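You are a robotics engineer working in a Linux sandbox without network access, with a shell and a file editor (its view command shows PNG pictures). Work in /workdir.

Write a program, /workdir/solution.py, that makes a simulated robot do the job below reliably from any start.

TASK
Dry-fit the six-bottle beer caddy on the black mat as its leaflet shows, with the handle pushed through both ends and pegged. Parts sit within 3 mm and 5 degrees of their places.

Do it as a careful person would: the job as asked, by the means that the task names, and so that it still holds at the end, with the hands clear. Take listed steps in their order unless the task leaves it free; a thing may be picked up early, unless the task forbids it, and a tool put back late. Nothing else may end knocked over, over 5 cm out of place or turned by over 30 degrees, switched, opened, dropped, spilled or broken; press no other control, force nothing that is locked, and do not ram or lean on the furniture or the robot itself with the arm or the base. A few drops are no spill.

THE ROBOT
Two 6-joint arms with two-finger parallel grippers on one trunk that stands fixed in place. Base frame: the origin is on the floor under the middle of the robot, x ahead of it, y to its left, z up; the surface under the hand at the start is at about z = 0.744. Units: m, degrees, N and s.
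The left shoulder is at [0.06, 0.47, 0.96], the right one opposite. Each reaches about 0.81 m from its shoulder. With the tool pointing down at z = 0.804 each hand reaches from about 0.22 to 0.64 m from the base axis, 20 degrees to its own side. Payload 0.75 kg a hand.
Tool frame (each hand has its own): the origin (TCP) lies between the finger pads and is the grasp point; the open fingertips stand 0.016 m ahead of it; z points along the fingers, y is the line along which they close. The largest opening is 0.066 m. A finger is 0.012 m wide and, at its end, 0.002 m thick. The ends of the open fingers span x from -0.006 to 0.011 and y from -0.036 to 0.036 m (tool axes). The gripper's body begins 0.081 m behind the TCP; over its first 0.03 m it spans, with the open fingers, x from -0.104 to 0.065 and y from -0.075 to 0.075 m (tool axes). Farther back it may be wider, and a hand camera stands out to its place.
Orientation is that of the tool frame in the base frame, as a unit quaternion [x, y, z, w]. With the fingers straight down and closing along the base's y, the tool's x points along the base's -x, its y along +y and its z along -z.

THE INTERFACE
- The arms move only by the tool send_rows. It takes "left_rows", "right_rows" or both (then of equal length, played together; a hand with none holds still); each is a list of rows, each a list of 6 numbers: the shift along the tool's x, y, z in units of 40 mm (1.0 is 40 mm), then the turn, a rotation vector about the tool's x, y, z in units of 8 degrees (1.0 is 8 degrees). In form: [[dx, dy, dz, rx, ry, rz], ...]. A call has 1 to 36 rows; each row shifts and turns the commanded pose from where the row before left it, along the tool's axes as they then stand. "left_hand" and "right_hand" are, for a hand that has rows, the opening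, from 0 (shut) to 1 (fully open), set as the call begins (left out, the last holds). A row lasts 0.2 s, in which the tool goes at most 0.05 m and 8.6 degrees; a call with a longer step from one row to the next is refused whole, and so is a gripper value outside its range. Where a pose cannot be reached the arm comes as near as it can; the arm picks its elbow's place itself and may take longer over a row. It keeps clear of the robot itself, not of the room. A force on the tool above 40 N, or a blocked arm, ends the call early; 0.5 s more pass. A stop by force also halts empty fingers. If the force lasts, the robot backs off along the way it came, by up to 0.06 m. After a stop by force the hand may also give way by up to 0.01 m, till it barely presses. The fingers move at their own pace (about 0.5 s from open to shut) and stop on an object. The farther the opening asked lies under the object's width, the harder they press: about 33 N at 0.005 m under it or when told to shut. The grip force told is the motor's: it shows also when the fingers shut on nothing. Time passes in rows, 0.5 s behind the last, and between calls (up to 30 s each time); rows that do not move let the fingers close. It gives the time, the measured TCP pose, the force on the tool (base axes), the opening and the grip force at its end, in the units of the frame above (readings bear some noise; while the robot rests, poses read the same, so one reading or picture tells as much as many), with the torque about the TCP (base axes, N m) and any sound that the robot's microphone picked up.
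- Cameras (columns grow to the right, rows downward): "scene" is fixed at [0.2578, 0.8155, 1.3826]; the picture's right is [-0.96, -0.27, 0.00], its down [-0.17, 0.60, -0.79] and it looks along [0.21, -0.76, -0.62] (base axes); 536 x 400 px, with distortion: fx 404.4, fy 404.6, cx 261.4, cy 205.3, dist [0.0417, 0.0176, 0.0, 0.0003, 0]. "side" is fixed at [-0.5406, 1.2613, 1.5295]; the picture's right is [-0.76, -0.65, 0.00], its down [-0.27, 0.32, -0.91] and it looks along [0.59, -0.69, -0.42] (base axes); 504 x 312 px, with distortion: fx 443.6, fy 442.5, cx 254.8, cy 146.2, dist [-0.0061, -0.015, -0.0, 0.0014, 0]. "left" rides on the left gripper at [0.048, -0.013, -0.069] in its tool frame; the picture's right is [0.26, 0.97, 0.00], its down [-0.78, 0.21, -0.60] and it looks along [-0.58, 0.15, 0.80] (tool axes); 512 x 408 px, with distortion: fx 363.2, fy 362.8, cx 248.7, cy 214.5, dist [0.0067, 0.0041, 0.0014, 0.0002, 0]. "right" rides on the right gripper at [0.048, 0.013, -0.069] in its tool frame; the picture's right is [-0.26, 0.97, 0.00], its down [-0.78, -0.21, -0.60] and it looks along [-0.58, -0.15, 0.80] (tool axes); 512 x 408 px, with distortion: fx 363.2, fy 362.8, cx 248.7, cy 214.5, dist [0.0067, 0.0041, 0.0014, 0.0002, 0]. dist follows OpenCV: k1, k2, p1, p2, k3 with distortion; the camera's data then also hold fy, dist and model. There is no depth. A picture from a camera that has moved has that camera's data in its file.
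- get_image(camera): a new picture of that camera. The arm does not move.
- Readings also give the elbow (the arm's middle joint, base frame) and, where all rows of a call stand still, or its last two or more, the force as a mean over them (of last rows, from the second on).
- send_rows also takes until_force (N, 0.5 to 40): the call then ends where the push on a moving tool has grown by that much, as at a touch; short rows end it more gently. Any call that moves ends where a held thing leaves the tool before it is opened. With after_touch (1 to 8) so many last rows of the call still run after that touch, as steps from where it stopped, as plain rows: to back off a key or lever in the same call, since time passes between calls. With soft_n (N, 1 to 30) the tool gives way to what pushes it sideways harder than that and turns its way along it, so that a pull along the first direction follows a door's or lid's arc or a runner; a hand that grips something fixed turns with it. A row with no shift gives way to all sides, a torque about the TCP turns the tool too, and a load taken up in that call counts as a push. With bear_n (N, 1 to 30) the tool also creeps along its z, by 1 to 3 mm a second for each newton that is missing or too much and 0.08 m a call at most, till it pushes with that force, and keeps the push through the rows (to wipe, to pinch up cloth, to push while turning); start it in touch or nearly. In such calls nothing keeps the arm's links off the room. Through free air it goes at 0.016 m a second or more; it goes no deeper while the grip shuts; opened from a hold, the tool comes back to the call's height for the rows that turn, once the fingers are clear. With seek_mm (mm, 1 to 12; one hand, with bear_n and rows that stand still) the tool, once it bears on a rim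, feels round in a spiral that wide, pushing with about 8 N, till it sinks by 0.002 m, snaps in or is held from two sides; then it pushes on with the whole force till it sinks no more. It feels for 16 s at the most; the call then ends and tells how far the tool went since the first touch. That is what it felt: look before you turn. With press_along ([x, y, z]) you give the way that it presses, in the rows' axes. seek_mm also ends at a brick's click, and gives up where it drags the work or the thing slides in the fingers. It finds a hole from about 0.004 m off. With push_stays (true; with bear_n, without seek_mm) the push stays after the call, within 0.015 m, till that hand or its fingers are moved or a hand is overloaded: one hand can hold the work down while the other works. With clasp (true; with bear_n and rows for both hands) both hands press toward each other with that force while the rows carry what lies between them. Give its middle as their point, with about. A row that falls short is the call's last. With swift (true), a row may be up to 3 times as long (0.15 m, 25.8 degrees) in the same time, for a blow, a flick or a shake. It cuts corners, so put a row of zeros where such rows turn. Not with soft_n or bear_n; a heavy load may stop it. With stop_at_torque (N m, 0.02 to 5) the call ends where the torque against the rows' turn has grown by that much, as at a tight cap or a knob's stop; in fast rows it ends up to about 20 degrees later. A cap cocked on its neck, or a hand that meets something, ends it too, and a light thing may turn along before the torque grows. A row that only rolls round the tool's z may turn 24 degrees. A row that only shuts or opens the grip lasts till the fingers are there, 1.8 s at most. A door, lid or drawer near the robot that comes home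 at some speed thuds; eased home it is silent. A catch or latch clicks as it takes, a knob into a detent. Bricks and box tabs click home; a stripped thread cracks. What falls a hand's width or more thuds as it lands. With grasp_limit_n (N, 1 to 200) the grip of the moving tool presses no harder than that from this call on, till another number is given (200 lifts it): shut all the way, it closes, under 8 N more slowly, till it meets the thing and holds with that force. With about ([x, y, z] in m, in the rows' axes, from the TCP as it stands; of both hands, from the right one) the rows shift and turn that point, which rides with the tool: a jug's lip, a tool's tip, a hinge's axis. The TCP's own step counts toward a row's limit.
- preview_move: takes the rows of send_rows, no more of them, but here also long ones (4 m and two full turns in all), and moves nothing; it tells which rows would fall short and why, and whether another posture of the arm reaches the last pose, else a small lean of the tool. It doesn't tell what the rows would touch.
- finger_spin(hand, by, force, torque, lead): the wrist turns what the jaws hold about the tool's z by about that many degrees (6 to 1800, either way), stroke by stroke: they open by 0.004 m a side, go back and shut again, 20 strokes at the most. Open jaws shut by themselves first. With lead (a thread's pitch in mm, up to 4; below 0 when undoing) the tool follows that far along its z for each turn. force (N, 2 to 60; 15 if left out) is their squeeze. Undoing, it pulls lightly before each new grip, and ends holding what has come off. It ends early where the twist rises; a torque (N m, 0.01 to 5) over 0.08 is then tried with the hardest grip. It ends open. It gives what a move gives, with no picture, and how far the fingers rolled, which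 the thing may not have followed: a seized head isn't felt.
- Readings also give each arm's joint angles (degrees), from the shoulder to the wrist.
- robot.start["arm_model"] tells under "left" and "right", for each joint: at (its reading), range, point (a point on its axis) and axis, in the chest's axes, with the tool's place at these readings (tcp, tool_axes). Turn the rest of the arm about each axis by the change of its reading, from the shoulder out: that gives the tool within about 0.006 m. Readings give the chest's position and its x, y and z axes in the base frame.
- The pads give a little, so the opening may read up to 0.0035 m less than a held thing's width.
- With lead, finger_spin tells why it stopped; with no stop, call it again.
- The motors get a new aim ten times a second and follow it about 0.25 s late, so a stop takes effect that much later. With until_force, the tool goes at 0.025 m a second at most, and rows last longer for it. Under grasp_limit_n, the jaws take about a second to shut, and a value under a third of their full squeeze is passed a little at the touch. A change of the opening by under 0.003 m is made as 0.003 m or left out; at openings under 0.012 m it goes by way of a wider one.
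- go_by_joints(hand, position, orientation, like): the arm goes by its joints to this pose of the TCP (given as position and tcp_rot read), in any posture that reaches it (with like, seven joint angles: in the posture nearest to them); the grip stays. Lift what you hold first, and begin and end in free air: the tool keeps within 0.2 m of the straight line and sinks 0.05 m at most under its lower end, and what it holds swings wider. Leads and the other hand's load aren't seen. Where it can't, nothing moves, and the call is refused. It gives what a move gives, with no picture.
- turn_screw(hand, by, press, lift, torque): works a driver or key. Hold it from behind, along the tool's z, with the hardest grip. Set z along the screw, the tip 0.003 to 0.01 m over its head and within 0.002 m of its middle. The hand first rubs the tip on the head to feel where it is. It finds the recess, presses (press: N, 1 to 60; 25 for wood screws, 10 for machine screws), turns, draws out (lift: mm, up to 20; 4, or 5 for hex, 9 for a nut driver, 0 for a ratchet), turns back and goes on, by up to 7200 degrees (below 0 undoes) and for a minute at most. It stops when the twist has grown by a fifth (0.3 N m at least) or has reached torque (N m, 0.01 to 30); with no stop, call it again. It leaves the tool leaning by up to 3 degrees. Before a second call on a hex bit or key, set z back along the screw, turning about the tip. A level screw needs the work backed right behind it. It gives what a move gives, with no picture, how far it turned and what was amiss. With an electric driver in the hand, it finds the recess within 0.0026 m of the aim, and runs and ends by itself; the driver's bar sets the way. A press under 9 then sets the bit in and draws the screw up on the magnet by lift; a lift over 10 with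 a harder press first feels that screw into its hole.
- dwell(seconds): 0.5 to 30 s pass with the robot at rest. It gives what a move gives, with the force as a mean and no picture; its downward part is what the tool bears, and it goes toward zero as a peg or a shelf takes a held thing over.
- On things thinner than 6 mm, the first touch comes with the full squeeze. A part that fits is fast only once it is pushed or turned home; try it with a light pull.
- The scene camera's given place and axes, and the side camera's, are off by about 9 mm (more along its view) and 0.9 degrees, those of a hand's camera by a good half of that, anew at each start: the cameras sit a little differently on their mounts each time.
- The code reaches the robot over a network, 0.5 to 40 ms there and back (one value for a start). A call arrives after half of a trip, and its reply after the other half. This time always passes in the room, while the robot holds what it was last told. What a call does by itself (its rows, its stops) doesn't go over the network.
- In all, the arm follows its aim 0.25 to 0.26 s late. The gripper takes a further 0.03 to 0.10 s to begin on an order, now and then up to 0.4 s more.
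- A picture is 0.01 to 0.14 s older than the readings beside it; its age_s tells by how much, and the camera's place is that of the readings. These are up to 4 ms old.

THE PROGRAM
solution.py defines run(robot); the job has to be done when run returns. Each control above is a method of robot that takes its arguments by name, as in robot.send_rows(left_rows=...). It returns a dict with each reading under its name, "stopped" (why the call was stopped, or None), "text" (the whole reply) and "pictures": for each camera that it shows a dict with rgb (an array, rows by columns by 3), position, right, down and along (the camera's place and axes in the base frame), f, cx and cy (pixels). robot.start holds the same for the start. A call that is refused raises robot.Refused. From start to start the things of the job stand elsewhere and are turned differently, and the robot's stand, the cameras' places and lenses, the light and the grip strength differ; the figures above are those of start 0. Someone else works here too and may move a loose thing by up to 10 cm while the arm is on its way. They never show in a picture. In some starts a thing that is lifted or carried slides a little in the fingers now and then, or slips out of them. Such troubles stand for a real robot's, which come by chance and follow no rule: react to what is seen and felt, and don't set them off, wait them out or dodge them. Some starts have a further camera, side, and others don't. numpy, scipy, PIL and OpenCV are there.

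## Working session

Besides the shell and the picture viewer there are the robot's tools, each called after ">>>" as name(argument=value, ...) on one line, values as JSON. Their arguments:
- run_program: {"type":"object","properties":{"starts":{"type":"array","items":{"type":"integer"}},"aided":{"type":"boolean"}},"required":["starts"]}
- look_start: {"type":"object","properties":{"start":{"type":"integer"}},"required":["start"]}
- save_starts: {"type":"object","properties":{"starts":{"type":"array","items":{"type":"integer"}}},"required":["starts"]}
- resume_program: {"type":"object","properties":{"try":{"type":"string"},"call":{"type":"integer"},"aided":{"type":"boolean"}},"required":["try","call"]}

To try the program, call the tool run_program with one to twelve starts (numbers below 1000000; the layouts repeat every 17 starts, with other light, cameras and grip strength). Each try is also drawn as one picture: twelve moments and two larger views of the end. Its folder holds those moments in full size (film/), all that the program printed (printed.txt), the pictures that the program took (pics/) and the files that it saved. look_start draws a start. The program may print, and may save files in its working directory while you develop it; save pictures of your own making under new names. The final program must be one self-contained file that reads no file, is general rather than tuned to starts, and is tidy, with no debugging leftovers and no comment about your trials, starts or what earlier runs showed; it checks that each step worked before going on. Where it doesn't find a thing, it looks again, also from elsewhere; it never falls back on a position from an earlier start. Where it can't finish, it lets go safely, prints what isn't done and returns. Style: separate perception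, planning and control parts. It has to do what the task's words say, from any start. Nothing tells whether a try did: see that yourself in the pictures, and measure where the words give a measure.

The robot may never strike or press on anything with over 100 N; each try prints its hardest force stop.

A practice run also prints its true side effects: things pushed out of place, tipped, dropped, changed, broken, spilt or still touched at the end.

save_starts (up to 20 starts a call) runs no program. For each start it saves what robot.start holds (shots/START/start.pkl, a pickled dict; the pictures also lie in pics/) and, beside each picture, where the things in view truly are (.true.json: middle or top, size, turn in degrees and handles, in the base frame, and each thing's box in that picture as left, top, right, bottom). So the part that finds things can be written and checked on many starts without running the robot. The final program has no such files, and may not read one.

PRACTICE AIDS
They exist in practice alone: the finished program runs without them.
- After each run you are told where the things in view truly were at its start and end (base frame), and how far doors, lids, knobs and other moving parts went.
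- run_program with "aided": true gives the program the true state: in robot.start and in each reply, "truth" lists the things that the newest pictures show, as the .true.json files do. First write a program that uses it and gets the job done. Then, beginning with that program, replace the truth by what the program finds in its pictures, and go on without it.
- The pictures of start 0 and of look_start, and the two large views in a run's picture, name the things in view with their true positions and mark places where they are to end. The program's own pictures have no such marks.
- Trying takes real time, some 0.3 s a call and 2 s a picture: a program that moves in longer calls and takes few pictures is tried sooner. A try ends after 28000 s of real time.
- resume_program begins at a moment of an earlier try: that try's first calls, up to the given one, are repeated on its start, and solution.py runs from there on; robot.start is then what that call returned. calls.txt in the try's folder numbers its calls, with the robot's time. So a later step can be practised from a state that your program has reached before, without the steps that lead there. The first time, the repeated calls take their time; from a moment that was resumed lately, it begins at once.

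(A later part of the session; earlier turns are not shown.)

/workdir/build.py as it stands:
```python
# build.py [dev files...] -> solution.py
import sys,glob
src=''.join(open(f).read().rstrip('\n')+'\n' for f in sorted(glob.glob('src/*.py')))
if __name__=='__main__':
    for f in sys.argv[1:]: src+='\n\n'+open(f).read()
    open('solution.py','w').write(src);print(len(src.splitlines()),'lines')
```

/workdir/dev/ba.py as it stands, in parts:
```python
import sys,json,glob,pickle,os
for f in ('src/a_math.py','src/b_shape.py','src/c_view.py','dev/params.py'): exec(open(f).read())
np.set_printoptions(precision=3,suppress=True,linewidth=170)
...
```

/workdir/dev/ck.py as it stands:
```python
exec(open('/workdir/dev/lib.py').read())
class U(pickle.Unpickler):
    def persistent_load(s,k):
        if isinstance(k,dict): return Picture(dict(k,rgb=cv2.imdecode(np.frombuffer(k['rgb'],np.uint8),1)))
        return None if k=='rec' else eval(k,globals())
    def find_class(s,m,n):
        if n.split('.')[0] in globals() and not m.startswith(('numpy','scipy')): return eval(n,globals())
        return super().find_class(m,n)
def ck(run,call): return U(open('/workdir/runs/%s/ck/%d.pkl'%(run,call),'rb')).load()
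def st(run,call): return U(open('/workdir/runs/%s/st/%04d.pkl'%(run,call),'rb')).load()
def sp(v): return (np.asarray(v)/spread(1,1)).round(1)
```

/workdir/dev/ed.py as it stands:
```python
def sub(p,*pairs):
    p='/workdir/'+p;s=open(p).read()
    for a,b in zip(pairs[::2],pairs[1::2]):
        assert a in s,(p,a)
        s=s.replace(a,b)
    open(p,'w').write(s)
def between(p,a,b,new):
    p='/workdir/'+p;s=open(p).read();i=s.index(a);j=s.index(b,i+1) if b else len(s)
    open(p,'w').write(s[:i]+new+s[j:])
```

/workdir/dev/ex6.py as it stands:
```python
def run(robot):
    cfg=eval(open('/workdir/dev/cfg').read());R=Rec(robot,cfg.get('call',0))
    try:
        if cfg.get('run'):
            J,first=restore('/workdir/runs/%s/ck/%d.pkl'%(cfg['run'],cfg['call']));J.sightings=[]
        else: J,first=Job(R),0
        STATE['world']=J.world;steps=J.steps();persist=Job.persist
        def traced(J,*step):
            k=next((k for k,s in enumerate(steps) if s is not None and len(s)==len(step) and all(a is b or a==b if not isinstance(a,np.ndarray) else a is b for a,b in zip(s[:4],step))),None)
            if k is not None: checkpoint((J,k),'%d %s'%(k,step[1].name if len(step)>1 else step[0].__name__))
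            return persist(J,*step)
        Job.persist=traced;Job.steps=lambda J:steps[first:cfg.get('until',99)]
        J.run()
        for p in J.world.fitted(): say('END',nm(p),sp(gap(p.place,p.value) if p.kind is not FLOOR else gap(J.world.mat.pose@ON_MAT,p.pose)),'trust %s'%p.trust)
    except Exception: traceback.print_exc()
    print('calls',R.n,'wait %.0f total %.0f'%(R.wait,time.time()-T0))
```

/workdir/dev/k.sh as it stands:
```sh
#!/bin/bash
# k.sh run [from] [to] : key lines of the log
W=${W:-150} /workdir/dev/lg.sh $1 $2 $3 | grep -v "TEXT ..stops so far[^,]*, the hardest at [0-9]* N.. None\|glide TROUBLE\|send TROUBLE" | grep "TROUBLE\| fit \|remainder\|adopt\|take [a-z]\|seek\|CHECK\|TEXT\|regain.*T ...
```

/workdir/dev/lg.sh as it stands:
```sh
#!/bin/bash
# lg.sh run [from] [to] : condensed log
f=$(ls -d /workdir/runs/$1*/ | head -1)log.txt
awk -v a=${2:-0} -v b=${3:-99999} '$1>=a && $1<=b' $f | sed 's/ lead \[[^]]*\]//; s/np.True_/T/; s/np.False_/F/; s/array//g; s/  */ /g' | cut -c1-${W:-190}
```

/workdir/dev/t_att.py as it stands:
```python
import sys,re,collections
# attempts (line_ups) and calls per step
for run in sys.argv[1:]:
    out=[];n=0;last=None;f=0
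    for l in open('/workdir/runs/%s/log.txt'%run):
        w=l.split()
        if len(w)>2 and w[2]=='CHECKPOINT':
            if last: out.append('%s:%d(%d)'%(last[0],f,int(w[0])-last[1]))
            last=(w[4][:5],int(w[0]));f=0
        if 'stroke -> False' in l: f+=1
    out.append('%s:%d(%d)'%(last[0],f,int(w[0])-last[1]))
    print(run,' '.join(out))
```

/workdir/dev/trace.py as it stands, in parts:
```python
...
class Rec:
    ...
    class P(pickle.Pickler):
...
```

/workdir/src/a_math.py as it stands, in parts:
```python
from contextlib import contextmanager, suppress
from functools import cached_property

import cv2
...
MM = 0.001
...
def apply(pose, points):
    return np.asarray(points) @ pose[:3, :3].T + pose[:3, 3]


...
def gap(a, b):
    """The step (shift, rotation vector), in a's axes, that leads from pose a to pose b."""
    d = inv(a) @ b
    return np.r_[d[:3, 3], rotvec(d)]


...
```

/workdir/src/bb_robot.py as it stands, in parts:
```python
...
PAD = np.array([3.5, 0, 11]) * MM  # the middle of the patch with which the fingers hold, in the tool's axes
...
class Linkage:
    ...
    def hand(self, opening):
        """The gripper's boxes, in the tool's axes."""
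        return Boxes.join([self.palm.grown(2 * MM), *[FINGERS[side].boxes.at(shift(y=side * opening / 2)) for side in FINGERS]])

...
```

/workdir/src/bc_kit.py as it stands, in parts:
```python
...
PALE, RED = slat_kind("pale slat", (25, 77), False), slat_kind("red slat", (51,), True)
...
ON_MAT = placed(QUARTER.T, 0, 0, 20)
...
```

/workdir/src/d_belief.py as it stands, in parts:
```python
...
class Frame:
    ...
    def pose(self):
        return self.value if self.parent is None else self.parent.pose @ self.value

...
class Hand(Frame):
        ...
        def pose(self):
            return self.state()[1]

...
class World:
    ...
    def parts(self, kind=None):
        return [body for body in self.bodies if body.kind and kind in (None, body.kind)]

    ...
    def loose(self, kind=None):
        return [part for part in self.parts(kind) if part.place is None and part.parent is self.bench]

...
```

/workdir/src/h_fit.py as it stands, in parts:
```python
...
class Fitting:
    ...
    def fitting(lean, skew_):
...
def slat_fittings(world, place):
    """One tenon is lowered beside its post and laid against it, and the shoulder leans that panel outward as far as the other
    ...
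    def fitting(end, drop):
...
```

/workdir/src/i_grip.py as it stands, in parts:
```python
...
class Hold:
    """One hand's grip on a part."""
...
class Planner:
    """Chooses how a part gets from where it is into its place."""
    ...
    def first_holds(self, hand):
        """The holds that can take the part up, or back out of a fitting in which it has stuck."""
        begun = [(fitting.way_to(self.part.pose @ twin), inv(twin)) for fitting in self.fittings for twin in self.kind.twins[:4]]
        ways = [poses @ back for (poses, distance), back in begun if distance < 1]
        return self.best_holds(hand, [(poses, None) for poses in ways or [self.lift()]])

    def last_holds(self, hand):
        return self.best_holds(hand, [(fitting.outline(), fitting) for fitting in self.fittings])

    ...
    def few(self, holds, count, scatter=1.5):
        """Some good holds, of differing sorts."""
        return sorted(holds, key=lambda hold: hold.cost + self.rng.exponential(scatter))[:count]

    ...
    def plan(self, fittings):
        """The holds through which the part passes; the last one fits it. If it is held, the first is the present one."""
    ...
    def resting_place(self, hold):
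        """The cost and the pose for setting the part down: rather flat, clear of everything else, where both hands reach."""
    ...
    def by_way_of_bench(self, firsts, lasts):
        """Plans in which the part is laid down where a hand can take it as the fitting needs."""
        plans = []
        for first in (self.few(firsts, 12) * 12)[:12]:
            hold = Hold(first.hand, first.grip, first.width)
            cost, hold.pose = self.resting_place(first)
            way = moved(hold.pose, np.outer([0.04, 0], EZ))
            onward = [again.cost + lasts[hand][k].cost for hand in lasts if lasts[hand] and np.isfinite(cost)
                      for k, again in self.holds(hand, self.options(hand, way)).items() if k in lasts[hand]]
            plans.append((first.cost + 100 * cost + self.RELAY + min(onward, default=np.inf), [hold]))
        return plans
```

>>> resume_program(try="029_start113", call=823)

```text
start 113: the program ran to its end; ended at 1519 s after 8 calls; force stops 0; side effects: cad peg0 is still touched; picture: runs/031_start113/film.png
truly, at the start (base frame, m): caddy floor middle [0.552, -0.102, 0.751], turned -90.0 degrees; end panel middle [0.505, -0.432, 0.874], turned 0.0 degrees; pale slat middle [0.419, 0.295, 0.763], turned 0.0 degrees; red slat middle [0.419, 0.127, 0.763], turned 0.0 degrees; pale slat middle [0.419, 0.211, 0.763], turned 0.0 degrees; top rail middle [0.35, -0.102, 0.757], turned -90.0 degrees; short divider middle [0.505, -0.307, 0.781], turned 0.0 degrees; handle peg middle [0.6, 0.2, 0.77], turned -99.0 degrees; end panel middle [0.505, -0.496, 0.874], turned 0.0 degrees; pale slat middle [0.419, 0.253, 0.763], turned 0.0 degrees; red slat middle [0.419, 0.085, 0.763], turned 0.0 degrees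; pale slat middle [0.419, 0.169, 0.763], turned 0.0 degrees; top rail middle [0.409, -0.102, 0.757], turned -93.0 degrees; short divider middle [0.505, -0.367, 0.781], turned 0.0 degrees; handle peg middle [0.477, 0.065, 0.765], turned -130.0 degrees; long divider middle [0.335, -0.393, 0.786], turned -90.0 degrees
truly, at the end (base frame, m): caddy floor middle [0.552, -0.103, 0.751], turned -94.0 degrees; end panel middle [0.544, -0.214, 0.872], turned -4.0 degrees; pale slat middle [0.476, -0.097, 0.837], turned 86.0 degrees; red slat middle [0.627, -0.107, 0.811], turned 86.0 degrees; pale slat middle [0.476, -0.097, 0.785], turned -94.0 degrees; top rail middle [0.467, -0.096, 0.855], turned 86.0 degrees; short divider middle [0.55, -0.138, 0.795], turned -4.0 degrees; handle peg middle [0.601, 0.2, 0.77], turned -99.0 degrees; end panel middle [0.56, 0.009, 0.872], turned 176.0 degrees; pale slat middle [0.627, -0.107, 0.837], turned 86.0 degrees; red slat middle [0.476, -0.097, 0.811], turned -94.0 degrees; pale slat middle [0.627, -0.108, 0.785], turned 86.0 degrees; top rail middle [0.636, -0.108, 0.855], turned -94.0 degrees; short divider middle [0.555, -0.066, 0.795], turned -4.0 degrees; handle peg middle [0.477, 0.082, 0.752], turned 180.0 degrees; long divider middle [0.552, -0.102, 0.792], turned 86.0 degrees
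Traceback (most recent call last):
  File "solution.py", line 3454, in run
    J.run()
    ~~~~~^^
  File "solution.py", line 3301, in run
    self.persist(*step)
    ~~~~~~~~~~~~^^^^^^^
  File "solution.py", line 3452, in traced
    return persist(J,*step)
  File "solution.py", line 3173, in persist
    return step(*arguments)
  File "solution.py", line 3261, in fill
    handling.run(fittings, place)
    ~~~~~~~~~~~~^^^^^^^^^^^^^^^^^
  File "solution.py", line 3130, in run
    self.pick(holds[0])
    ~~~~~~~~~^^^^^^^^^^
  File "solution.py", line 2880, in pick
    self.crew.drives[hold.hand].glide(hold.way[-2::-1] @ inv(hold.way[-1]) @ hold.hand.pose, 10 * MM)
                                      ~~~~~~~~^^^^^^^^
TypeError: 'NoneType' object is not subscriptable
calls 831 wait 9 total 32
```

```bash
cd /workdir && head -24 src/a_math.py; cat > /tmp/e11.py <<'EOF'
exec(open('/workdir/dev/ed.py').read())
sub('src/i_grip.py','''        for first in (self.few(firsts, 12) * 12)[:12]:
            hold = Hold(first.hand, first.grip, first.width)
            cost, hold.pose = self.resting_place(first)
''','''        for hold in map(copy, (self.few(firsts, 12) * 12)[:12]):
            cost, hold.pose = self.resting_place(hold)
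''','plans.append((first.cost + 100 * cost','plans.append((hold.cost + 100 * cost')
sub('src/a_math.py','from contextlib import contextmanager, suppress\n','from contextlib import contextmanager, suppress\nfrom copy import copy\n')
EOF
python3 /tmp/e11.py; python3 build.py dev/trace.py dev/ex6.py
```

```text
from contextlib import contextmanager, suppress
from functools import cached_property

import cv2
import numpy as np
from scipy.spatial import cKDTree
from scipy.spatial.transform import Rotation

MM = 0.001
DEG = np.pi / 180
HANDS = ("left", "right")
EX, EY, EZ = np.eye(3)


# ---------------------------------------------------------------- rigid motions

def rot(vector):
    return cv2.Rodrigues(np.asarray(vector, float))[0]


def rotvec(matrix):
    return Rotation.from_matrix(matrix[..., :3, :3]).as_rotvec()


3457 lines
```

>>> resume_program(try="029_start113", call=823)

```text
start 113: the program ran to its end; ended at 1798 s after 131 calls; force stops 0; side effects: none; picture: runs/032_start113/film.png
truly, at the start (base frame, m): caddy floor middle [0.552, -0.102, 0.751], turned -90.0 degrees; end panel middle [0.505, -0.432, 0.874], turned 0.0 degrees; pale slat middle [0.419, 0.295, 0.763], turned 0.0 degrees; red slat middle [0.419, 0.127, 0.763], turned 0.0 degrees; pale slat middle [0.419, 0.211, 0.763], turned 0.0 degrees; top rail middle [0.35, -0.102, 0.757], turned -90.0 degrees; short divider middle [0.505, -0.307, 0.781], turned 0.0 degrees; handle peg middle [0.6, 0.2, 0.77], turned -99.0 degrees; end panel middle [0.505, -0.496, 0.874], turned 0.0 degrees; pale slat middle [0.419, 0.253, 0.763], turned 0.0 degrees; red slat middle [0.419, 0.085, 0.763], turned 0.0 degrees; pale slat middle [0.419, 0.169, 0.763], turned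 0.0 degrees; top rail middle [0.409, -0.102, 0.757], turned -93.0 degrees; short divider middle [0.505, -0.367, 0.781], turned 0.0 degrees; handle peg middle [0.477, 0.065, 0.765], turned -130.0 degrees; long divider middle [0.335, -0.393, 0.786], turned -90.0 degrees
truly, at the end (base frame, m): caddy floor middle [0.552, -0.103, 0.751], turned -94.0 degrees; end panel middle [0.544, -0.214, 0.872], turned -4.0 degrees; pale slat middle [0.476, -0.097, 0.837], turned 86.0 degrees; red slat middle [0.627, -0.107, 0.811], turned 86.0 degrees; pale slat middle [0.476, -0.097, 0.785], turned -94.0 degrees; top rail middle [0.467, -0.096, 0.855], turned 86.0 degrees; short divider middle [0.55, -0.138, 0.795], turned -4.0 degrees; handle peg middle [0.543, -0.229, 0.984], turned -63.0 degrees; end panel middle [0.56, 0.009, 0.872], turned 176.0 degrees; pale slat middle [0.627, -0.107, 0.837], turned 86.0 degrees; red slat middle [0.476, -0.097, 0.811], turned -94.0 degrees; pale slat middle [0.627, -0.108, 0.785], turned 86.0 degrees; top rail middle [0.635, -0.108, 0.855], turned -94.0 degrees; short divider middle [0.555, -0.066, 0.795], turned -4.0 degrees; handle peg middle [0.561, 0.024, 0.984], turned -173.0 degrees; long divider middle [0.552, -0.102, 0.792], turned 86.0 degrees
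The caddy is assembled.
calls 954 wait 135 total 248
```

```bash
cd /workdir && W=150 dev/k.sh 032_start113 | head -30; echo "dict()" > dev/cfg; python3 build.py dev/trace.py dev/ex6.py; cp solution.py sol_dev_033.py
```

```text
823 CHECKPOINT 16 peg 823
823 adopt -> ('handle0', T, ([0.8, 0.3, 0.4, 1.2, 0.7, 0.2]))
823 take peg0 left c[ 0. 0. 19.] tilt 22 head -76 q[ 20. 54. 57. 21. 58. 119.] cost 0.0
836 take peg0 right c[ 0. 0. 19.] tilt 59 head 15 q[ 68. 56. 73. -84. 43. 115.] cost 0.0
845 fit peg0 f1.0 right c[-2. -2. 20.] tilt 60 head 86 q[ 7. 27. 79. 63. 73. -99.] cost 3.7
868 rem -1.3 a 1.6 off [ 0.7 1.3 -1.3 0.3 0.7 -0.1]
870 rem 0.1 a 2.4 off [ 1.5 1.8 0.1 0.4 0.4 -0.7]
872 rem -0.9 a 3.6 off [ 2.7 1.8 -0.9 0.2 -0.9 0.1]
875 fit -> (([ 2.3, 1.1, -0.8, -1. , -0. , 0. ]), 'floor', ([ 0.7, -0.7, 0.7, 0.4, 0.1, -4.2]))
875 adopt -> ('peg0', T, ([ 2.3, 1.1, -0.8, -1. , -0. , 0. ]))
875 CHECKPOINT 17 peg 875
875 adopt -> ('handle0', T, ([ 2.7, 0.6, -0.3, 0.2, 0.2, 0.1]))
875 take peg1 left c[-2. -1. -0.] tilt 48 head 1 q[ 56. 50. 87. -74. 40. 115.] cost 8.3
885 take peg1 right c[ 0. -0. 7.] tilt 63 head 91 q[46. 31. 60. 56. 50. -1.] cost 12.1
901 take peg1 left c[ 0. 0. 22.] tilt 16 head -19 q[ 58. 50. 70. -14. 48. 112.] cost 1.1
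907 regain -> ('peg1', True)
912 fit peg1 f1.0 left c[-0. 0. 24.] tilt 98 head -79 q[ 28. 46. 71. 117. 61. -126.] cost 4.1
924 rem 0.5 a 2.0 off [ 1.9 0.4 0.5 0.3 -0.2 -0. ]
926 rem 5.1 a 3.4 off [ 3. -0.5 5.1 0.3 -0.9 -0.2]
928 rem 5.1 a 3.6 off [ 2.9 -0.5 5. 0.5 -1.6 -0.3]
930 rem 4.8 a 4.7 off [ 3. -0.4 4.6 1.1 -3.9 -0.3]
940 rem -0.2 a 1.8 off [ 1.5 0.5 -0.2 0.4 -0.5 -0.4]
942 rem 0.0 a 1.2 off [ 1.2 0.7 0. -0.1 0.4 -0. ]
944 rem -1.0 a 0.2 off [ 0. 0.2 -1. -0.2 -0.2 -0.2]
947 fit -> (([ 0.7, 1. , 0.3, 0.1, -0. , -0. ]), 'floor', ([ 0.6, -1.1, 0.7, 0.4, 0.1, -4.1]))
947 adopt -> ('peg1', T, ([ 0.7, 1. , 0.3, 0.1, -0. , -0. ]))
947 CHECKPOINT 18 inspect 947
954 END floor0 [ 0.5 -1.2 0.7 0.4 0.1 -4. ] trust [3. 3.]
954 END end_panel0 [-0.3 0.3 0.1 0.3 0.1 0.2] trust [3. 3.]
954 END end_panel1 [-0.1 0.2 0.3 0.1 0.1 0. ] trust [3. 3.]
3457 lines
```

>>> run_program(starts=[103,105,106,107,108,110])

```text
start 103: the program ran to its end; ended at 1197 s after 569 calls; force stops 0; side effects: none; picture: runs/033_start103/film.png
truly, at the start (base frame, m): caddy floor middle [0.552, -0.002, 0.751], turned -90.0 degrees; end panel middle [0.505, -0.332, 0.874], turned 0.0 degrees; pale slat middle [0.419, 0.395, 0.763], turned 0.0 degrees; red slat middle [0.419, 0.226, 0.763], turned 0.0 degrees; pale slat middle [0.419, 0.311, 0.763], turned 0.0 degrees; top rail middle [0.354, -0.009, 0.757], turned -90.0 degrees; short divider middle [0.505, -0.207, 0.781], turned 0.0 degrees; handle peg middle [0.552, 0.271, 0.77], turned 124.0 degrees; end panel middle [0.505, -0.396, 0.874], turned 0.0 degrees; pale slat middle [0.419, 0.353, 0.763], turned 0.0 degrees; red slat middle [0.419, 0.185, 0.763], turned 0.0 degrees; pale slat middle [0.647,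 0.291, 0.753], turned -90.0 degrees; top rail middle [0.412, -0.002, 0.757], turned -90.0 degrees; short divider middle [0.505, -0.267, 0.781], turned 0.0 degrees; handle peg middle [0.576, 0.362, 0.77], turned -61.0 degrees; long divider middle [0.335, -0.293, 0.786], turned -90.0 degrees
truly, at the end (base frame, m): caddy floor middle [0.552, -0.004, 0.751], turned -94.0 degrees; end panel middle [0.353, -0.135, 0.774], turned 71.0 degrees; pale slat middle [0.419, 0.395, 0.763], turned 0.0 degrees; red slat middle [0.419, 0.226, 0.763], turned 0.0 degrees; pale slat middle [0.419, 0.311, 0.763], turned 0.0 degrees; top rail middle [0.354, -0.009, 0.757], turned -90.0 degrees; short divider middle [0.55, -0.04, 0.795], turned -4.0 degrees; handle peg middle [0.552, 0.271, 0.77], turned 124.0 degrees; end panel middle [0.559, 0.108, 0.872], turned 176.0 degrees; pale slat middle [0.419, 0.353, 0.763], turned 0.0 degrees; red slat middle [0.419, 0.185, 0.763], turned 0.0 degrees; pale slat middle [0.634, -0.01, 0.779], turned 89.0 degrees; top rail middle [0.412, -0.002, 0.757], turned -90.0 degrees; short divider middle [0.555, 0.031, 0.795], turned -3.0 degrees; handle peg middle [0.576, 0.362, 0.77], turned -61.0 degrees; long divider middle [0.552, -0.004, 0.792], turned -93.0 degrees
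Trouble: the pale slat does not go in
Trouble: the pale slat does not go in
Trouble: the pale slat does not go in
Trouble: the pale slat does not sit in its place
Trouble: the pale slat has shifted too far in the fingers
Trouble: the pale slat slipped out of the left hand
Trouble: the pale slat does not sit in its place
Trouble: no way was found to bring the pale slat into its place
Trouble: no way was found to bring the pale slat into its place
Trouble: no way was found to bring the pale slat into its place
Trouble: no way was found to bring the pale slat into its place
Trouble: no way was found to bring the pale slat into its place
Trouble: no way was found to bring the pale slat into its place
Trouble: no way was found to bring the pale slat into its place
Giving up: too many tries have failed
Not done: one red slat is not fitted; one red slat is not fitted; one pale slat is not fitted; one pale slat is not fitted; one pale slat is not fitted; one pale slat is not fitted; one top rail is not fitted; one top rail is not fitted; one handle is not fitted; one peg is not fitted; one peg is not fitted; one end panel sits 16.6 mm and 7.3 degrees off
calls 569 wait 568 total 957

start 105: the program ran to its end; ended at 1304 s after 729 calls; force stops 0; side effects: none; picture: runs/033_start105/film.png
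truly, at the start (base frame, m): caddy floor middle [0.545, 0.001, 0.751], turned -89.0 degrees; end panel middle [0.505, -0.332, 0.874], turned 0.0 degrees; pale slat middle [0.419, 0.395, 0.763], turned 0.0 degrees; red slat middle [0.421, 0.227, 0.763], turned 0.0 degrees; pale slat middle [0.419, 0.311, 0.763], turned 0.0 degrees; top rail middle [0.35, -0.002, 0.757], turned -90.0 degrees; short divider middle [0.505, -0.207, 0.781], turned 0.0 degrees; handle peg middle [0.658, 0.246, 0.766], turned 27.0 degrees; end panel middle [0.505, -0.396, 0.874], turned 0.0 degrees; pale slat middle [0.419, 0.353, 0.763], turned 0.0 degrees; red slat middle [0.419, 0.185, 0.763], turned 0.0 degrees; pale slat middle [0.419, 0.269, 0.763], turned 0.0 degrees; top rail middle [0.412, -0.002, 0.757], turned -90.0 degrees; short divider middle [0.505, -0.267, 0.781], turned 0.0 degrees; handle peg middle [0.657, 0.293, 0.766], turned -161.0 degrees; long divider middle [0.335, -0.293, 0.786], turned -90.0 degrees
truly, at the end (base frame, m): caddy floor middle [0.553, -0.003, 0.751], turned -93.0 degrees; end panel middle [0.546, -0.115, 0.872], turned -3.0 degrees; pale slat middle [0.477, 0.002, 0.837], turned 87.0 degrees; red slat middle [0.477, 0.002, 0.811], turned 87.0 degrees; pale slat middle [0.477, 0.002, 0.785], turned 87.0 degrees; top rail middle [0.468, 0.003, 0.855], turned -93.0 degrees; short divider middle [0.55, -0.038, 0.795], turned -3.0 degrees; handle peg middle [0.559, 0.124, 0.984], turned 26.0 degrees; end panel middle [0.559, 0.109, 0.872], turned 177.0 degrees; pale slat middle [0.628, -0.007, 0.837], turned -93.0 degrees; red slat middle [0.628, -0.007, 0.811], turned 87.0 degrees; pale slat middle [0.629, -0.007, 0.785], turned 87.0 degrees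; top rail middle [0.637, -0.007, 0.855], turned -93.0 degrees; short divider middle [0.555, 0.033, 0.795], turned -3.0 degrees; handle peg middle [0.545, -0.13, 0.984], turned -113.0 degrees; long divider middle [0.553, -0.002, 0.792], turned 86.0 degrees
Trouble: the top rail has shifted too far in the fingers
The caddy is assembled.
calls 729 wait 686 total 995

start 106: the program ran to its end; ended at 1540 s after 883 calls; force stops 0; side effects: none; picture: runs/033_start106/film.png
truly, at the start (base frame, m): caddy floor middle [0.552, -0.002, 0.751], turned -90.0 degrees; end panel middle [0.505, -0.332, 0.874], turned 0.0 degrees; pale slat middle [0.419, 0.395, 0.763], turned 0.0 degrees; red slat middle [0.419, 0.227, 0.763], turned 0.0 degrees; pale slat middle [0.419, 0.311, 0.763], turned 0.0 degrees; top rail middle [0.35, -0.002, 0.757], turned -90.0 degrees; short divider middle [0.505, -0.207, 0.781], turned 0.0 degrees; handle peg middle [0.567, 0.271, 0.772], turned -176.0 degrees; end panel middle [0.505, -0.395, 0.874], turned 0.0 degrees; pale slat middle [0.419, 0.353, 0.763], turned 0.0 degrees; red slat middle [0.419, 0.185, 0.763], turned 0.0 degrees; pale slat middle [0.419, 0.269, 0.763], turned 0.0 degrees; top rail middle [0.412, -0.002, 0.757], turned -90.0 degrees; short divider middle [0.505, -0.267, 0.781], turned 0.0 degrees; handle peg middle [0.59, 0.177, 0.77], turned 119.0 degrees; long divider middle [0.335, -0.292, 0.786], turned -90.0 degrees
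truly, at the end (base frame, m): caddy floor middle [0.557, 0.0, 0.751], turned -91.0 degrees; end panel middle [0.555, -0.112, 0.872], turned -1.0 degrees; pale slat middle [0.481, 0.002, 0.837], turned 89.0 degrees; red slat middle [0.481, 0.002, 0.811], turned 89.0 degrees; pale slat middle [0.481, 0.001, 0.785], turned 89.0 degrees; top rail middle [0.473, 0.001, 0.855], turned -91.0 degrees; short divider middle [0.557, -0.036, 0.795], turned -1.0 degrees; handle peg middle [0.559, 0.127, 0.984], turned -147.0 degrees; end panel middle [0.559, 0.112, 0.872], turned 179.0 degrees; pale slat middle [0.633, -0.001, 0.837], turned -91.0 degrees; red slat middle [0.633, -0.001, 0.811], turned 89.0 degrees; pale slat middle [0.633, -0.002, 0.785], turned 89.0 degrees; top rail middle [0.642, -0.002, 0.855], turned -91.0 degrees; short divider middle [0.558, 0.036, 0.795], turned -1.0 degrees; handle peg middle [0.555, -0.126, 0.984], turned 76.0 degrees; long divider middle [0.557, 0.001, 0.792], turned 89.0 degrees
Trouble: the right hand is not where it was sent
Trouble: the handle or the caddy is not seen where it should be
The caddy is assembled.
calls 883 wait 864 total 1195

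start 107: the program ran to its end; ended at 1312 s after 705 calls; force stops 0; side effects: none; picture: runs/033_start107/film.png
truly, at the start (base frame, m): caddy floor middle [0.551, 0.001, 0.751], turned -87.0 degrees; end panel middle [0.505, -0.332, 0.874], turned 0.0 degrees; pale slat middle [0.643, 0.366, 0.753], turned -91.0 degrees; red slat middle [0.419, 0.227, 0.763], turned 0.0 degrees; pale slat middle [0.419, 0.311, 0.763], turned 0.0 degrees; top rail middle [0.35, -0.002, 0.757], turned -90.0 degrees; short divider middle [0.505, -0.207, 0.781], turned 0.0 degrees; handle peg middle [0.569, 0.306, 0.77], turned -54.0 degrees; end panel middle [0.505, -0.395, 0.874], turned 0.0 degrees; pale slat middle [0.419, 0.353, 0.763], turned 0.0 degrees; red slat middle [0.419, 0.185, 0.763], turned 0.0 degrees; pale slat middle [0.419, 0.269, 0.763], turned 0.0 degrees; top rail middle [0.412, -0.002, 0.757], turned -90.0 degrees; short divider middle [0.505, -0.267, 0.781], turned 0.0 degrees; handle peg middle [0.545, 0.386, 0.77], turned -36.0 degrees; long divider middle [0.335, -0.292, 0.786], turned -90.0 degrees
truly, at the end (base frame, m): caddy floor middle [0.551, -0.002, 0.751], turned -94.0 degrees; end panel middle [0.544, -0.114, 0.872], turned -4.0 degrees; pale slat middle [0.475, 0.003, 0.837], turned -94.0 degrees; red slat middle [0.475, 0.003, 0.811], turned 86.0 degrees; pale slat middle [0.475, 0.003, 0.785], turned 86.0 degrees; top rail middle [0.467, 0.003, 0.855], turned -93.0 degrees; short divider middle [0.548, -0.037, 0.795], turned -4.0 degrees; handle peg middle [0.543, -0.129, 0.984], turned 2.0 degrees; end panel middle [0.558, 0.11, 0.872], turned 176.0 degrees; pale slat middle [0.627, -0.006, 0.837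], turned 87.0 degrees; red slat middle [0.627, -0.006, 0.811], turned 86.0 degrees; pale slat middle [0.627, -0.007, 0.785], turned 86.0 degrees; top rail middle [0.635, -0.007, 0.855], turned -94.0 degrees; short divider middle [0.553, 0.034, 0.795], turned 177.0 degrees; handle peg middle [0.559, 0.125, 0.984], turned -128.0 degrees; long divider middle [0.551, -0.001, 0.792], turned 86.0 degrees
The caddy is assembled.
calls 705 wait 698 total 1027

start 108: the program ran to its end; ended at 1498 s after 840 calls; force stops 0; side effects: none; picture: runs/033_start108/film.png
truly, at the start (base frame, m): caddy floor middle [0.552, -0.002, 0.751], turned -90.0 degrees; end panel middle [0.505, -0.332, 0.874], turned 0.0 degrees; pale slat middle [0.419, 0.395, 0.763], turned 0.0 degrees; red slat middle [0.419, 0.227, 0.763], turned 0.0 degrees; pale slat middle [0.4, 0.437, 0.753], turned 172.0 degrees; top rail middle [0.35, -0.002, 0.757], turned -90.0 degrees; short divider middle [0.505, -0.207, 0.781], turned 0.0 degrees; handle peg middle [0.626, 0.247, 0.766], turned 103.0 degrees; end panel middle [0.505, -0.395, 0.874], turned 0.0 degrees; pale slat middle [0.419, 0.353, 0.763], turned 0.0 degrees; red slat middle [0.419, 0.185, 0.763], turned 0.0 degrees; pale slat middle [0.419, 0.269, 0.763], turned 0.0 degrees; top rail middle [0.412, -0.002, 0.757], turned -90.0 degrees; short divider middle [0.505, -0.267, 0.781], turned 0.0 degrees; handle peg middle [0.567, 0.217, 0.772], turned -151.0 degrees; long divider middle [0.335, -0.292, 0.786], turned -90.0 degrees
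truly, at the end (base frame, m): caddy floor middle [0.551, -0.002, 0.751], turned -94.0 degrees; end panel middle [0.544, -0.113, 0.872], turned -4.0 degrees; pale slat middle [0.475, 0.004, 0.837], turned 86.0 degrees; red slat middle [0.475, 0.004, 0.811], turned 86.0 degrees; pale slat middle [0.475, 0.004, 0.785], turned -94.0 degrees; top rail middle [0.467, 0.004, 0.855], turned -94.0 degrees; short divider middle [0.549, -0.038, 0.795], turned -4.0 degrees; handle peg middle [0.559, 0.126, 0.984], turned 41.0 degrees; end panel middle [0.558, 0.11, 0.872], turned 176.0 degrees; pale slat middle [0.627, -0.006, 0.837], turned 86.0 degrees; red slat middle [0.627, -0.006, 0.811], turned 86.0 degrees; pale slat middle [0.627, -0.007, 0.785], turned 86.0 degrees; top rail middle [0.635, -0.007, 0.855], turned -94.0 degrees; short divider middle [0.553, 0.034, 0.795], turned 177.0 degrees; handle peg middle [0.544, -0.128, 0.984], turned -35.0 degrees; long divider middle [0.551, -0.001, 0.792], turned -94.0 degrees
Trouble: the pale slat slipped out of the left hand
Trouble: the top rail does not go in
The caddy is assembled.
calls 840 wait 783 total 1132

start 110: the program ran to its end; ended at 1232 s after 720 calls; force stops 0; side effects: none; picture: runs/033_start110/film.png
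truly, at the start (base frame, m): caddy floor middle [0.552, -0.002, 0.751], turned -90.0 degrees; end panel middle [0.505, -0.332, 0.874], turned 0.0 degrees; pale slat middle [0.419, 0.395, 0.763], turned 0.0 degrees; red slat middle [0.419, 0.227, 0.763], turned 0.0 degrees; pale slat middle [0.419, 0.311, 0.763], turned 0.0 degrees; top rail middle [0.35, -0.002, 0.757], turned -90.0 degrees; short divider middle [0.505, -0.207, 0.781], turned 0.0 degrees; handle peg middle [0.465, 0.165, 0.765], turned -91.0 degrees; end panel middle [0.505, -0.395, 0.874], turned 0.0 degrees; pale slat middle [0.419, 0.353, 0.763], turned 0.0 degrees; red slat middle [0.419, 0.185, 0.763], turned 0.0 degrees; pale slat middle [0.419, 0.269, 0.763], turned 0.0 degrees; top rail middle [0.41, -0.004, 0.757], turned -91.0 degrees; short divider middle [0.505, -0.267, 0.781], turned 0.0 degrees; handle peg middle [0.594, 0.373, 0.77], turned 114.0 degrees; long divider middle [0.335, -0.292, 0.786], turned -90.0 degrees
truly, at the end (base frame, m): caddy floor middle [0.553, -0.002, 0.751], turned -94.0 degrees; end panel middle [0.545, -0.114, 0.872], turned -4.0 degrees; pale slat middle [0.477, 0.003, 0.837], turned -94.0 degrees; red slat middle [0.628, -0.007, 0.811], turned 86.0 degrees; pale slat middle [0.477, 0.003, 0.785], turned 86.0 degrees; top rail middle [0.468, 0.004, 0.855], turned -94.0 degrees; short divider middle [0.551, -0.038, 0.795], turned -4.0 degrees; handle peg middle [0.544, -0.128, 0.984], turned 142.0 degrees; end panel middle [0.56, 0.11, 0.872], turned 176.0 degrees; pale slat middle [0.629, -0.007, 0.837], turned -94.0 degrees; red slat middle [0.477, 0.003, 0.811], turned -94.0 degrees; pale slat middle [0.628, -0.008, 0.785], turned 86.0 degrees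; top rail middle [0.637, -0.008, 0.855], turned -94.0 degrees; short divider middle [0.555, 0.034, 0.795], turned -3.0 degrees; handle peg middle [0.562, 0.124, 0.984], turned 75.0 degrees; long divider middle [0.553, -0.002, 0.792], turned 86.0 degrees
The caddy is assembled.
calls 720 wait 633 total 850
```

```bash
cd /workdir; W=170 dev/k.sh 033_start103 200 570 | head -90; python3 dev/t_att.py 033_start103 033_start105 033_start106 033_start107 033_start108 033_start110
```

```text
205 fit short_divider1 f0.0 left c[-56. 0. 60.] tilt 75 head -4 q[ 60. 54. 82. -104. 56. 136.] cost 1.1
217 rem 1.6 a 2.0 off [ 0.9 -1.7 1.6 -0.1 -0.2 -0.5]
222 rem 5.6 a 1.6 off [ 1. -1.3 5.6 0.2 -0.5 -0.1]
227 rem 0.6 a 1.0 off [ 0.9 0.2 0.6 0.1 0.1 -0. ]
229 rem 1.0 a 0.9 off [ 0.4 -0.8 1. -0.1 0.3 0.1]
232 fit -> (([ 0.6, -0.8, -0.1, 0.1, 0.1, 0. ]), 'floor', ([ 1.2, -1.2, 0.5, 0.3, 0.1, -3.8]))
232 adopt -> ('short_divider1', T, ([ 0.6, -0.8, -0.1, 0.1, 0.1, 0. ]))
232 CHECKPOINT 7 pale slat 232
232 take pale_slat0 left c[-125. 0. -9.] tilt 7 head -76 q[ 2. 63. 42. 7. 74. 91.] cost 2.6
241 take pale_slat0 right c[125. 0. 9.] tilt 43 head 88 q[41. 7. 64. 31. 79. -0.] cost 12.8
251 fit pale_slat0 f4.5 right c[124. 0. 11.] tilt 68 head 86 q[14. 60. 52. 75. 66. 74.] cost 11.9
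261 rem 7.0 a 0.5 off [-0.1 -0. 6.9 0.8 -0. 0.1]
266 rem 10.2 a 4.8 off [-3.6 -1.5 8.8 0.6 0.7 0.8]
275 rem 7.3 a 1.8 off [ 0.7 0.8 5.1 0.9 -1.1 0.5]
290 rem 7.3 a 1.4 off [ 0.8 -0.5 6.8 0.5 -0.2 0.3]
292 fit TROUBLE the pale slat does not go in
293 fit pale_slat0 f4.5 right c[124. 0. 12.] tilt 72 head 87 q[13. 63. 51. 79. 68. 71.] cost 12.5
303 rem 10.9 a 5.6 off [-4.2 -2.2 9. 0.4 0.9 0.7]
310 rem 10.7 a 5.7 off [-4.3 -2.1 9.4 0.3 0.7 0.8]
315 rem 7.1 a 1.3 off [-0.8 0.3 6. 1. -0.6 0.4]
324 rem 11.3 a 6.8 off [-5.4 -2.7 9.9 0.3 0.8 0.7]
326 fit TROUBLE the pale slat does not go in
327 fit pale_slat0 f4.5 right c[124. 0. 11.] tilt 73 head 86 q[14. 62. 53. 82. 67. 69.] cost 12.1
339 rem 8.0 a 3.1 off [-2.2 -2.1 7.3 0.6 0.4 0. ]
346 rem 6.5 a 1.6 off [-0. -1.5 5.1 0.1 -0.7 -0.1]
354 rem 6.7 a 1.5 off [-0.7 -0.3 5.5 0.6 -0.6 0.4]
363 rem 6.7 a 1.9 off [-0.8 -1. 5.3 0.9 -0.7 0.3]
365 fit TROUBLE the pale slat does not go in
366 fit pale_slat0 f4.5 right c[124. 0. 11.] tilt 79 head 86 q[13. 65. 52. 87. 70. 66.] cost 12.9
368 regain -> ('end_panel1', True)
368 regain -> ('floor0', True)
376 rem 12.5 a 6.4 off [-5. -1.7 11. 0.6 0.8 1.1]
381 rem 11.2 a 4.3 off [-2.5 -3.6 6.9 0.3 2.1 0.1]
397 rem 13.8 a 7.4 off [-5.7 -2.7 12. 1.1 1. 1. ]
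405 rem 2.7 a 1.9 off [-1. -0.3 1.9 -0.2 -0.4 0.6]
409 fit -> (([ 3.3, 1.4, 68.3, 3. , -0.7, 0.4]), 'floor', ([ 2.3, 1.3, 0.3, 0.3, -0.2, -3.3]))
409 adopt -> ('pale_slat0', F, ([ 3.3, 1.4, 68.3, 3. , -0.7, 0.4]))
411 regain -> ('pale_slat0', True)
414 regain -> ('pale_slat0', True)
414 regain -> ('end_panel0', True)
416 regain -> ('long_divider0', True)
416 seek pale_slat0
424 regain -> ('end_panel0', True)
424 seek -> (False, '[630. -8. 843.] x[-0.05 -1. 0.07] z[0.02 0.07 1. ]')
424 adopt -> ('pale_slat0', F, ([ 0.3, 1.2, 57.5, -0.9, -3.6, 0.4]))
424 take pale_slat0 right c[125. -0. -9.] tilt 64 head 87 q[15. 64. 48. 70. 66. 78.] cost 8.9
433 fit pale_slat0 f4.5 right c[125. 0. -8.] tilt 67 head 87 q[14. 64. 47. 73. 67. 75.] cost 13.3
441 rem 10.9 a 5.1 off [-1.4 -4.3 9.5 0.3 0.7 -0.3]
443 line_up TROUBLE the pale slat has shifted too far in the fingers
444 fit TROUBLE the pale slat has shifted too far in the fingers
445 regain -> ('long_divider0', True)
446 take pale_slat0 left c[-18. 0. 7.] tilt 23 head -51 q[ 58. -3. 100. -3. 61. 0.] cost 20.2
456 TEXT ['stopped in row 12 (left hand): the held thing left the tool; the commanded pose is now the measured one'] stopped in row 12 (left hand): the held thing le
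457 travel TROUBLE the pale slat slipped out of the left hand
458 seek pale_slat0
461 regain -> ('long_divider0', True)
495 regain slide True pale_slat0 [16.5 -0.6 -0.4 0.3 0.6 -0.6]
497 seek -> (False, '[232. -15. 827.] x[-0.91 0.28 0.32] z[ 0.31 -0.07 0.95]')
497 take pale_slat0 right c[125. 0. 9.] tilt 49 head -18 q[ 99. 48. 63. -42. 95. 121.] cost 1.1
504 fit pale_slat0 f4.5 right c[125. 0. 8.] tilt 67 head 89 q[ 14. 66. 40. 70. 70. -99.] cost 15.0
515 rem 10.7 a 4.2 off [ 0.9 -2.1 6.3 0.1 2.3 0.9]
520 rem -2.4 a 1.0 off [ 1. -0.1 -5.5 0.1 -1.6 0.1]
523 fit -> (([1.1, 4.9, 0.9, 0.2, 0.2, 2.5]), 'floor', ([ 2.2, -0.1, 0.3, 0.4, -0.2, -3.7]))
523 adopt -> ('pale_slat0', F, ([1.1, 4.9, 0.9, 0.2, 0.2, 2.5]))
527 regain -> ('pale_slat0', True)
529 seek handle0
552 seek -> (False, '[299. 12. 762.] x[ 0.1 -1. 0.01] z[-0.02 -0.01 -1. ]')
552 seek pale_slat0
560 seek -> (False, '[634. -9. 780.] x[-0.01 -1. -0.05] z[ 0.01 0.05 -1. ]')
560 adopt -> ('pale_slat0', F, ([ 1.1, 5.7, -5.4, 0.1, 3.1, 2.9]))
560 plan TROUBLE no way was found to bring the pale slat into its place
561 adopt -> ('pale_slat0', F, ([ 0.9, 5.6, -5.3, 0.1, 3.1, 2.9]))
561 plan TROUBLE no way was found to bring the pale slat into its place
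562 adopt -> ('pale_slat0', F, ([ 0.9, 5.6, -5.3, 0.1, 3.1, 2.9]))
562 plan TROUBLE no way was found to bring the pale slat into its place
563 adopt -> ('pale_slat0', F, ([ 0.9, 5.6, -5.2, 0. , 3.1, 2.9]))
563 plan TROUBLE no way was found to bring the pale slat into its place
564 adopt -> ('pale_slat0', F, ([ 0.8, 5.6, -5.2, 0. , 3.1, 2.9]))
564 plan TROUBLE no way was found to bring the pale slat into its place
565 adopt -> ('pale_slat0', F, ([ 0.8, 5.6, -5.2, 0.1, 3.2, 2.9]))
565 plan TROUBLE no way was found to bring the pale slat into its place
566 regain -> ('floor0', True)
566 adopt -> ('pale_slat0', F, ([ 0.5, 5.9, -5.5, 0.2, 3.2, 2.9]))
566 plan TROUBLE no way was found to bring the pale slat into its place
569 END floor0 [ 2. -0.7 0.3 0.3 -0.2 -3.6] trust [0.5 0.5]
569 END end_panel0 [-1.6 0.2 11.7 0.2 7.3 -0.1] trust [-1. -1.]
569 END end_panel1 [ 0.3 0.1 0.8 0.2 -0. 0.1] trust [3. 3.]
569 END long_divider0 [ 0.7 -0.6 0.5 -0.6 0.1 0. ] trust [3. 3.]
569 END short_divider0 [-0.1 -0.1 0.7 0.2 -0. 0.1] trust [3. 3.]
569 END short_divider1 [ 0.5 -0.4 0.7 0.3 0.1 0.1] trust [3. 3.]
033_start103 surve:0(13) set_f:0(32) end:0(22) end:3(61) long:0(26) short:0(32) short:1(46) pale:17(337)
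033_start105 surve:0(16) set_f:0(68) end:1(26) end:1(47) long:0(23) short:0(29) short:1(44) pale:1(49) pale:0(28) red:0(30) red:0(28) pale:0(33) pale:0(24) top:0(39) top:1(75) handl:0(93) peg:0(40) peg:0(30) inspe:0(7)
033_start106 surve:0(20) set_f:0(35) end:2(51) end:0(38) long:0(40) short:0(30) short:0(42) pale:0(35) pale:0(33) red:0(41) red:0(25) pale:0(33) pale:0(47) top:1(88) top:2(77) handl:2(168) peg:0(46) peg:0(27) inspe:0(7)
033_start107 surve:0(19) set_f:0(30) end:0(23) end:1(38) long:0(26) short:0(25) short:0(37) pale:1(44) pale:2(37) red:0(40) red:0(30) pale:0(36) pale:0(27) top:1(42) top:3(64) handl:0(96) peg:0(53) peg:0(32) inspe:0(6)
033_start108 surve:0(20) set_f:0(32) end:2(53) end:0(33) long:0(47) short:0(43) short:0(48) pale:0(33) pale:0(38) red:0(34) red:0(23) pale:2(49) pale:0(34) top:5(112) top:2(56) handl:0(91) peg:0(51) peg:0(38) inspe:0(5)
033_start110 surve:0(14) set_f:0(102) end:0(25) end:0(42) long:0(42) short:0(36) short:0(53) pale:0(28) pale:0(25) red:0(30) red:0(25) pale:0(38) pale:0(31) top:0(27) top:2(55) handl:0(83) peg:0(32) peg:0(25) inspe:0(7)
```

```bash
cd /workdir && for r in 033_start105 033_start106 033_start107 033_start108 033_start110; do echo $r; W=150 dev/k.sh $r | grep -E "(take|fit) (pale|red)_slat" | grep -v "fit ->" | head -7 | cut -c1-110; done
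```

```text
033_start105
253 take pale_slat0 left c[-18. 0. 7.] tilt 0 head -13 q[ 30. 26. 112. -0. 42. -149.] cost 0.7
262 take pale_slat0 right c[-125. 0. -9.] tilt 45 head 56 q[64. 22. 53. -7. 60. -9.] cost 13.7
272 fit pale_slat0 f4.5 right c[-125. 0. -9.] tilt 67 head 88 q[15. 62. 47. 72. 67. 77.] cost 12.4
302 take pale_slat1 left c[0. 0. 7.] tilt 22 head -179 q[ 19. 37. 93. 8. 71. -164.] cost 2.4
309 fit pale_slat1 f1.5 left c[-0. -0. 6.] tilt 23 head -91 q[ 43. 55. 50. 19. 62. -57.] cost 3.7
330 take red_slat0 left c[0. 0. 7.] tilt 8 head 2 q[40. 32. 99. -8. 43. 47.] cost 0.3
339 take red_slat0 right c[-125. 0. 9.] tilt 36 head 67 q[ 49. 2. 106. 17. 38. -48.] cost 11.8
033_start106
256 take pale_slat0 left c[0. 0. 0.] tilt 7 head 178 q[ 28. 34. 98. 4. 54. -155.] cost 0.5
265 take pale_slat0 right c[-125. 0. 9.] tilt 31 head 79 q[ 58. 9. 91. 14. 52. -21.] cost 12.8
275 fit pale_slat0 f4.5 right c[-125. 0. 9.] tilt 67 head 86 q[ 14. 60. 52. 74. 65. -105.] cost 11.7
291 take pale_slat1 left c[-55. 0. 7.] tilt 8 head 3 q[ 29. 19. 125. -8. 29. 36.] cost 0.7
299 take pale_slat1 right c[ 0. 0. -7.] tilt 76 head 92 q[46. 32. 75. 88. 44. 62.] cost 3.9
308 fit pale_slat1 f1.5 right c[-0. -0. -8.] tilt 23 head 86 q[ 43. 55. 49. 18. 60. -50.] cost 3.7
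324 take red_slat0 left c[0. 0. 0.] tilt 0 head 61 q[38. 38. 90. -0. 52. 38.] cost 0.5
033_start107
198 take pale_slat0 left c[0. 0. 7.] tilt 7 head -0 q[ 31. 27. 110. -6. 36. 36.] cost 0.5
208 take pale_slat0 right c[-125. 0. -9.] tilt 32 head 71 q[51. -3. 84. 11. 68. -8.] cost 13.2
216 fit pale_slat0 f4.5 right c[-125. -0. -9.] tilt 67 head 86 q[14. 61. 50. 74. 66. 75.] cost 12.1
242 take pale_slat1 left c[0. 0. 7.] tilt 23 head 179 q[ 20. 40. 89. 8. 73. -164.] cost 2.5
249 fit pale_slat1 f1.5 left c[-0. -0. 7.] tilt 22 head -94 q[ 43. 58. 43. 19. 65. -57.] cost 4.8
279 take red_slat0 left c[0. 0. 7.] tilt 0 head -121 q[ 38. 36. 92. 0. 52. -142.] cost 0.5
288 take red_slat0 right c[-125. 0. -9.] tilt 43 head 79 q[ 51. 26. 67. 25. 50. 137.] cost 11.4
033_start108
276 take pale_slat0 left c[0. 0. 0.] tilt 7 head -179 q[ 27. 33. 100. 4. 53. -155.] cost 0.5
285 take pale_slat0 right c[-125. 0. 9.] tilt 20 head 79 q[61. 15. 74. 6. 72. 17.] cost 12.8
295 fit pale_slat0 f4.5 right c[-125. 0. 9.] tilt 75 head 87 q[ 14. 62. 53. 83. 68. -111.] cost 11.5
309 take pale_slat1 left c[75. 0. 0.] tilt 0 head -102 q[ 4. 15. 138. 1. 27. -4.] cost 1.1
317 take pale_slat1 right c[0. 0. 7.] tilt 56 head 76 q[45. 24. 66. 38. 45. 86.] cost 3.8
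327 fit pale_slat1 f1.5 right c[-2. 0. 7.] tilt 23 head 86 q[ 44. 56. 48. 17. 60. -49.] cost 3.7
352 take red_slat0 left c[ 0. -0. 7.] tilt 15 head 0 q[ 43. 31. 103. -18. 36. 56.] cost 0.5
033_start110
314 take pale_slat0 left c[0. 0. 7.] tilt 23 head 180 q[24. 43. 83. 9. 75. 20.] cost 0.5
323 take pale_slat0 right c[-125. 0. -9.] tilt 48 head 56 q[ 62. -12. 91. -5. 54. 16.] cost 12.6
331 fit pale_slat0 f4.5 right c[-124. -0. -9.] tilt 67 head 86 q[14. 60. 54. 75. 65. 74.] cost 12.4
342 take pale_slat1 left c[0. 0. 7.] tilt 23 head 180 q[ 20. 40. 89. 8. 72. -164.] cost 2.7
349 fit pale_slat1 f1.5 left c[-1. 0. 6.] tilt 23 head -94 q[ 43. 58. 45. 20. 64. -58.] cost 4.4
367 take red_slat1 left c[18. 0. 7.] tilt 0 head -102 q[ 33. 35. 95. 0. 50. -148.] cost 0.5
376 take red_slat1 right c[-125. 0. 9.] tilt 24 head 97 q[ 55. 31. 56. 16. 76. -38.] cost 10.9
```

```bash
cd /workdir && cat > /tmp/t.py <<'EOF'
exec(open('/workdir/dev/ck.py').read())
from collections import defaultdict
W=ck('033_start103',232)[0].world;part=W.parts(PALE)[0];P=Planner(W,part);P.fittings=slat_fittings(W,PALE.places[0])
print(sp(gap(W.mat.pose@ON_MAT,W.floor.pose)),(W.floor.pose[:3,3]/MM).round())
for h in W.hands.values():
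    l=P.last_holds(h);f=P.first_holds(h)
    for nm,hs in (('first',f),('last',l)):
        d=defaultdict(lambda:(np.inf,0))
        for x in hs.values():
            k=tuple(np.abs(apply(x.grip,PAD)/MM).round().astype(int)[[0,2]].tolist())+(round(x.width/MM),);d[k]=min(d[k],(round(float(x.cost),1),x.fitting.cost if x.fitting else 0))
        print(h.name,nm,dict(d))
for k in range(3):
    pl=Planner(W,part).plan(P.fittings);print([(h.hand.name,round(float(h.cost),1),(apply(h.grip,PAD)/MM).round()) for h in pl])
for p in W.loose(PALE):
    pl=Planner(W,p).plan(P.fittings);print([(h.hand.name,round(float(h.cost),1),(apply(h.grip,PAD)/MM).round()) for h in pl])
EOF
python3 /tmp/t.py
```

```text
[ 1.2 -1.2  0.5  0.3  0.1 -3.8] [555.  -5. 759.]
left first {(55, 0, 12): (8.1, 0), (75, 0, 12): (6.8, 0), (97, 0, 12): (5.1, 0), (18, 7, 12): (8.1, 0), (55, 7, 12): (5.2, 0), (75, 7, 12): (4.2, 0), (114, 2, 6): (3.9, 0), (125, 9, 6): (2.6, 0)}
left last {}
right first {}
right last {(125, 9, 6): (12.7, np.float64(4.466666666666667))}
[('left', 2.6, array([-125.,    0.,   -9.])), ('right', 12.8, array([125.,  -0.,  -9.]))]
[('left', 2.6, array([-125.,    0.,   -9.])), ('right', 12.7, array([125.,  -0.,  -9.]))]
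[('left', 2.6, array([-125.,    0.,   -9.])), ('right', 12.7, array([125.,  -0.,  -9.]))]
[('left', 2.6, array([-125.,    0.,   -9.])), ('right', 12.7, array([125.,  -0.,  -9.]))]
[('left', 0.5, array([0., 0., 0.])), ('right', 12.7, array([-125.,    0.,    9.]))]
[('left', 0.5, array([0., 0., 7.])), ('right', 12.7, array([125.,   0.,   9.]))]
[('left', 0.5, array([0., 0., 0.])), ('right', 12.7, array([125.,   0.,   9.]))]
```

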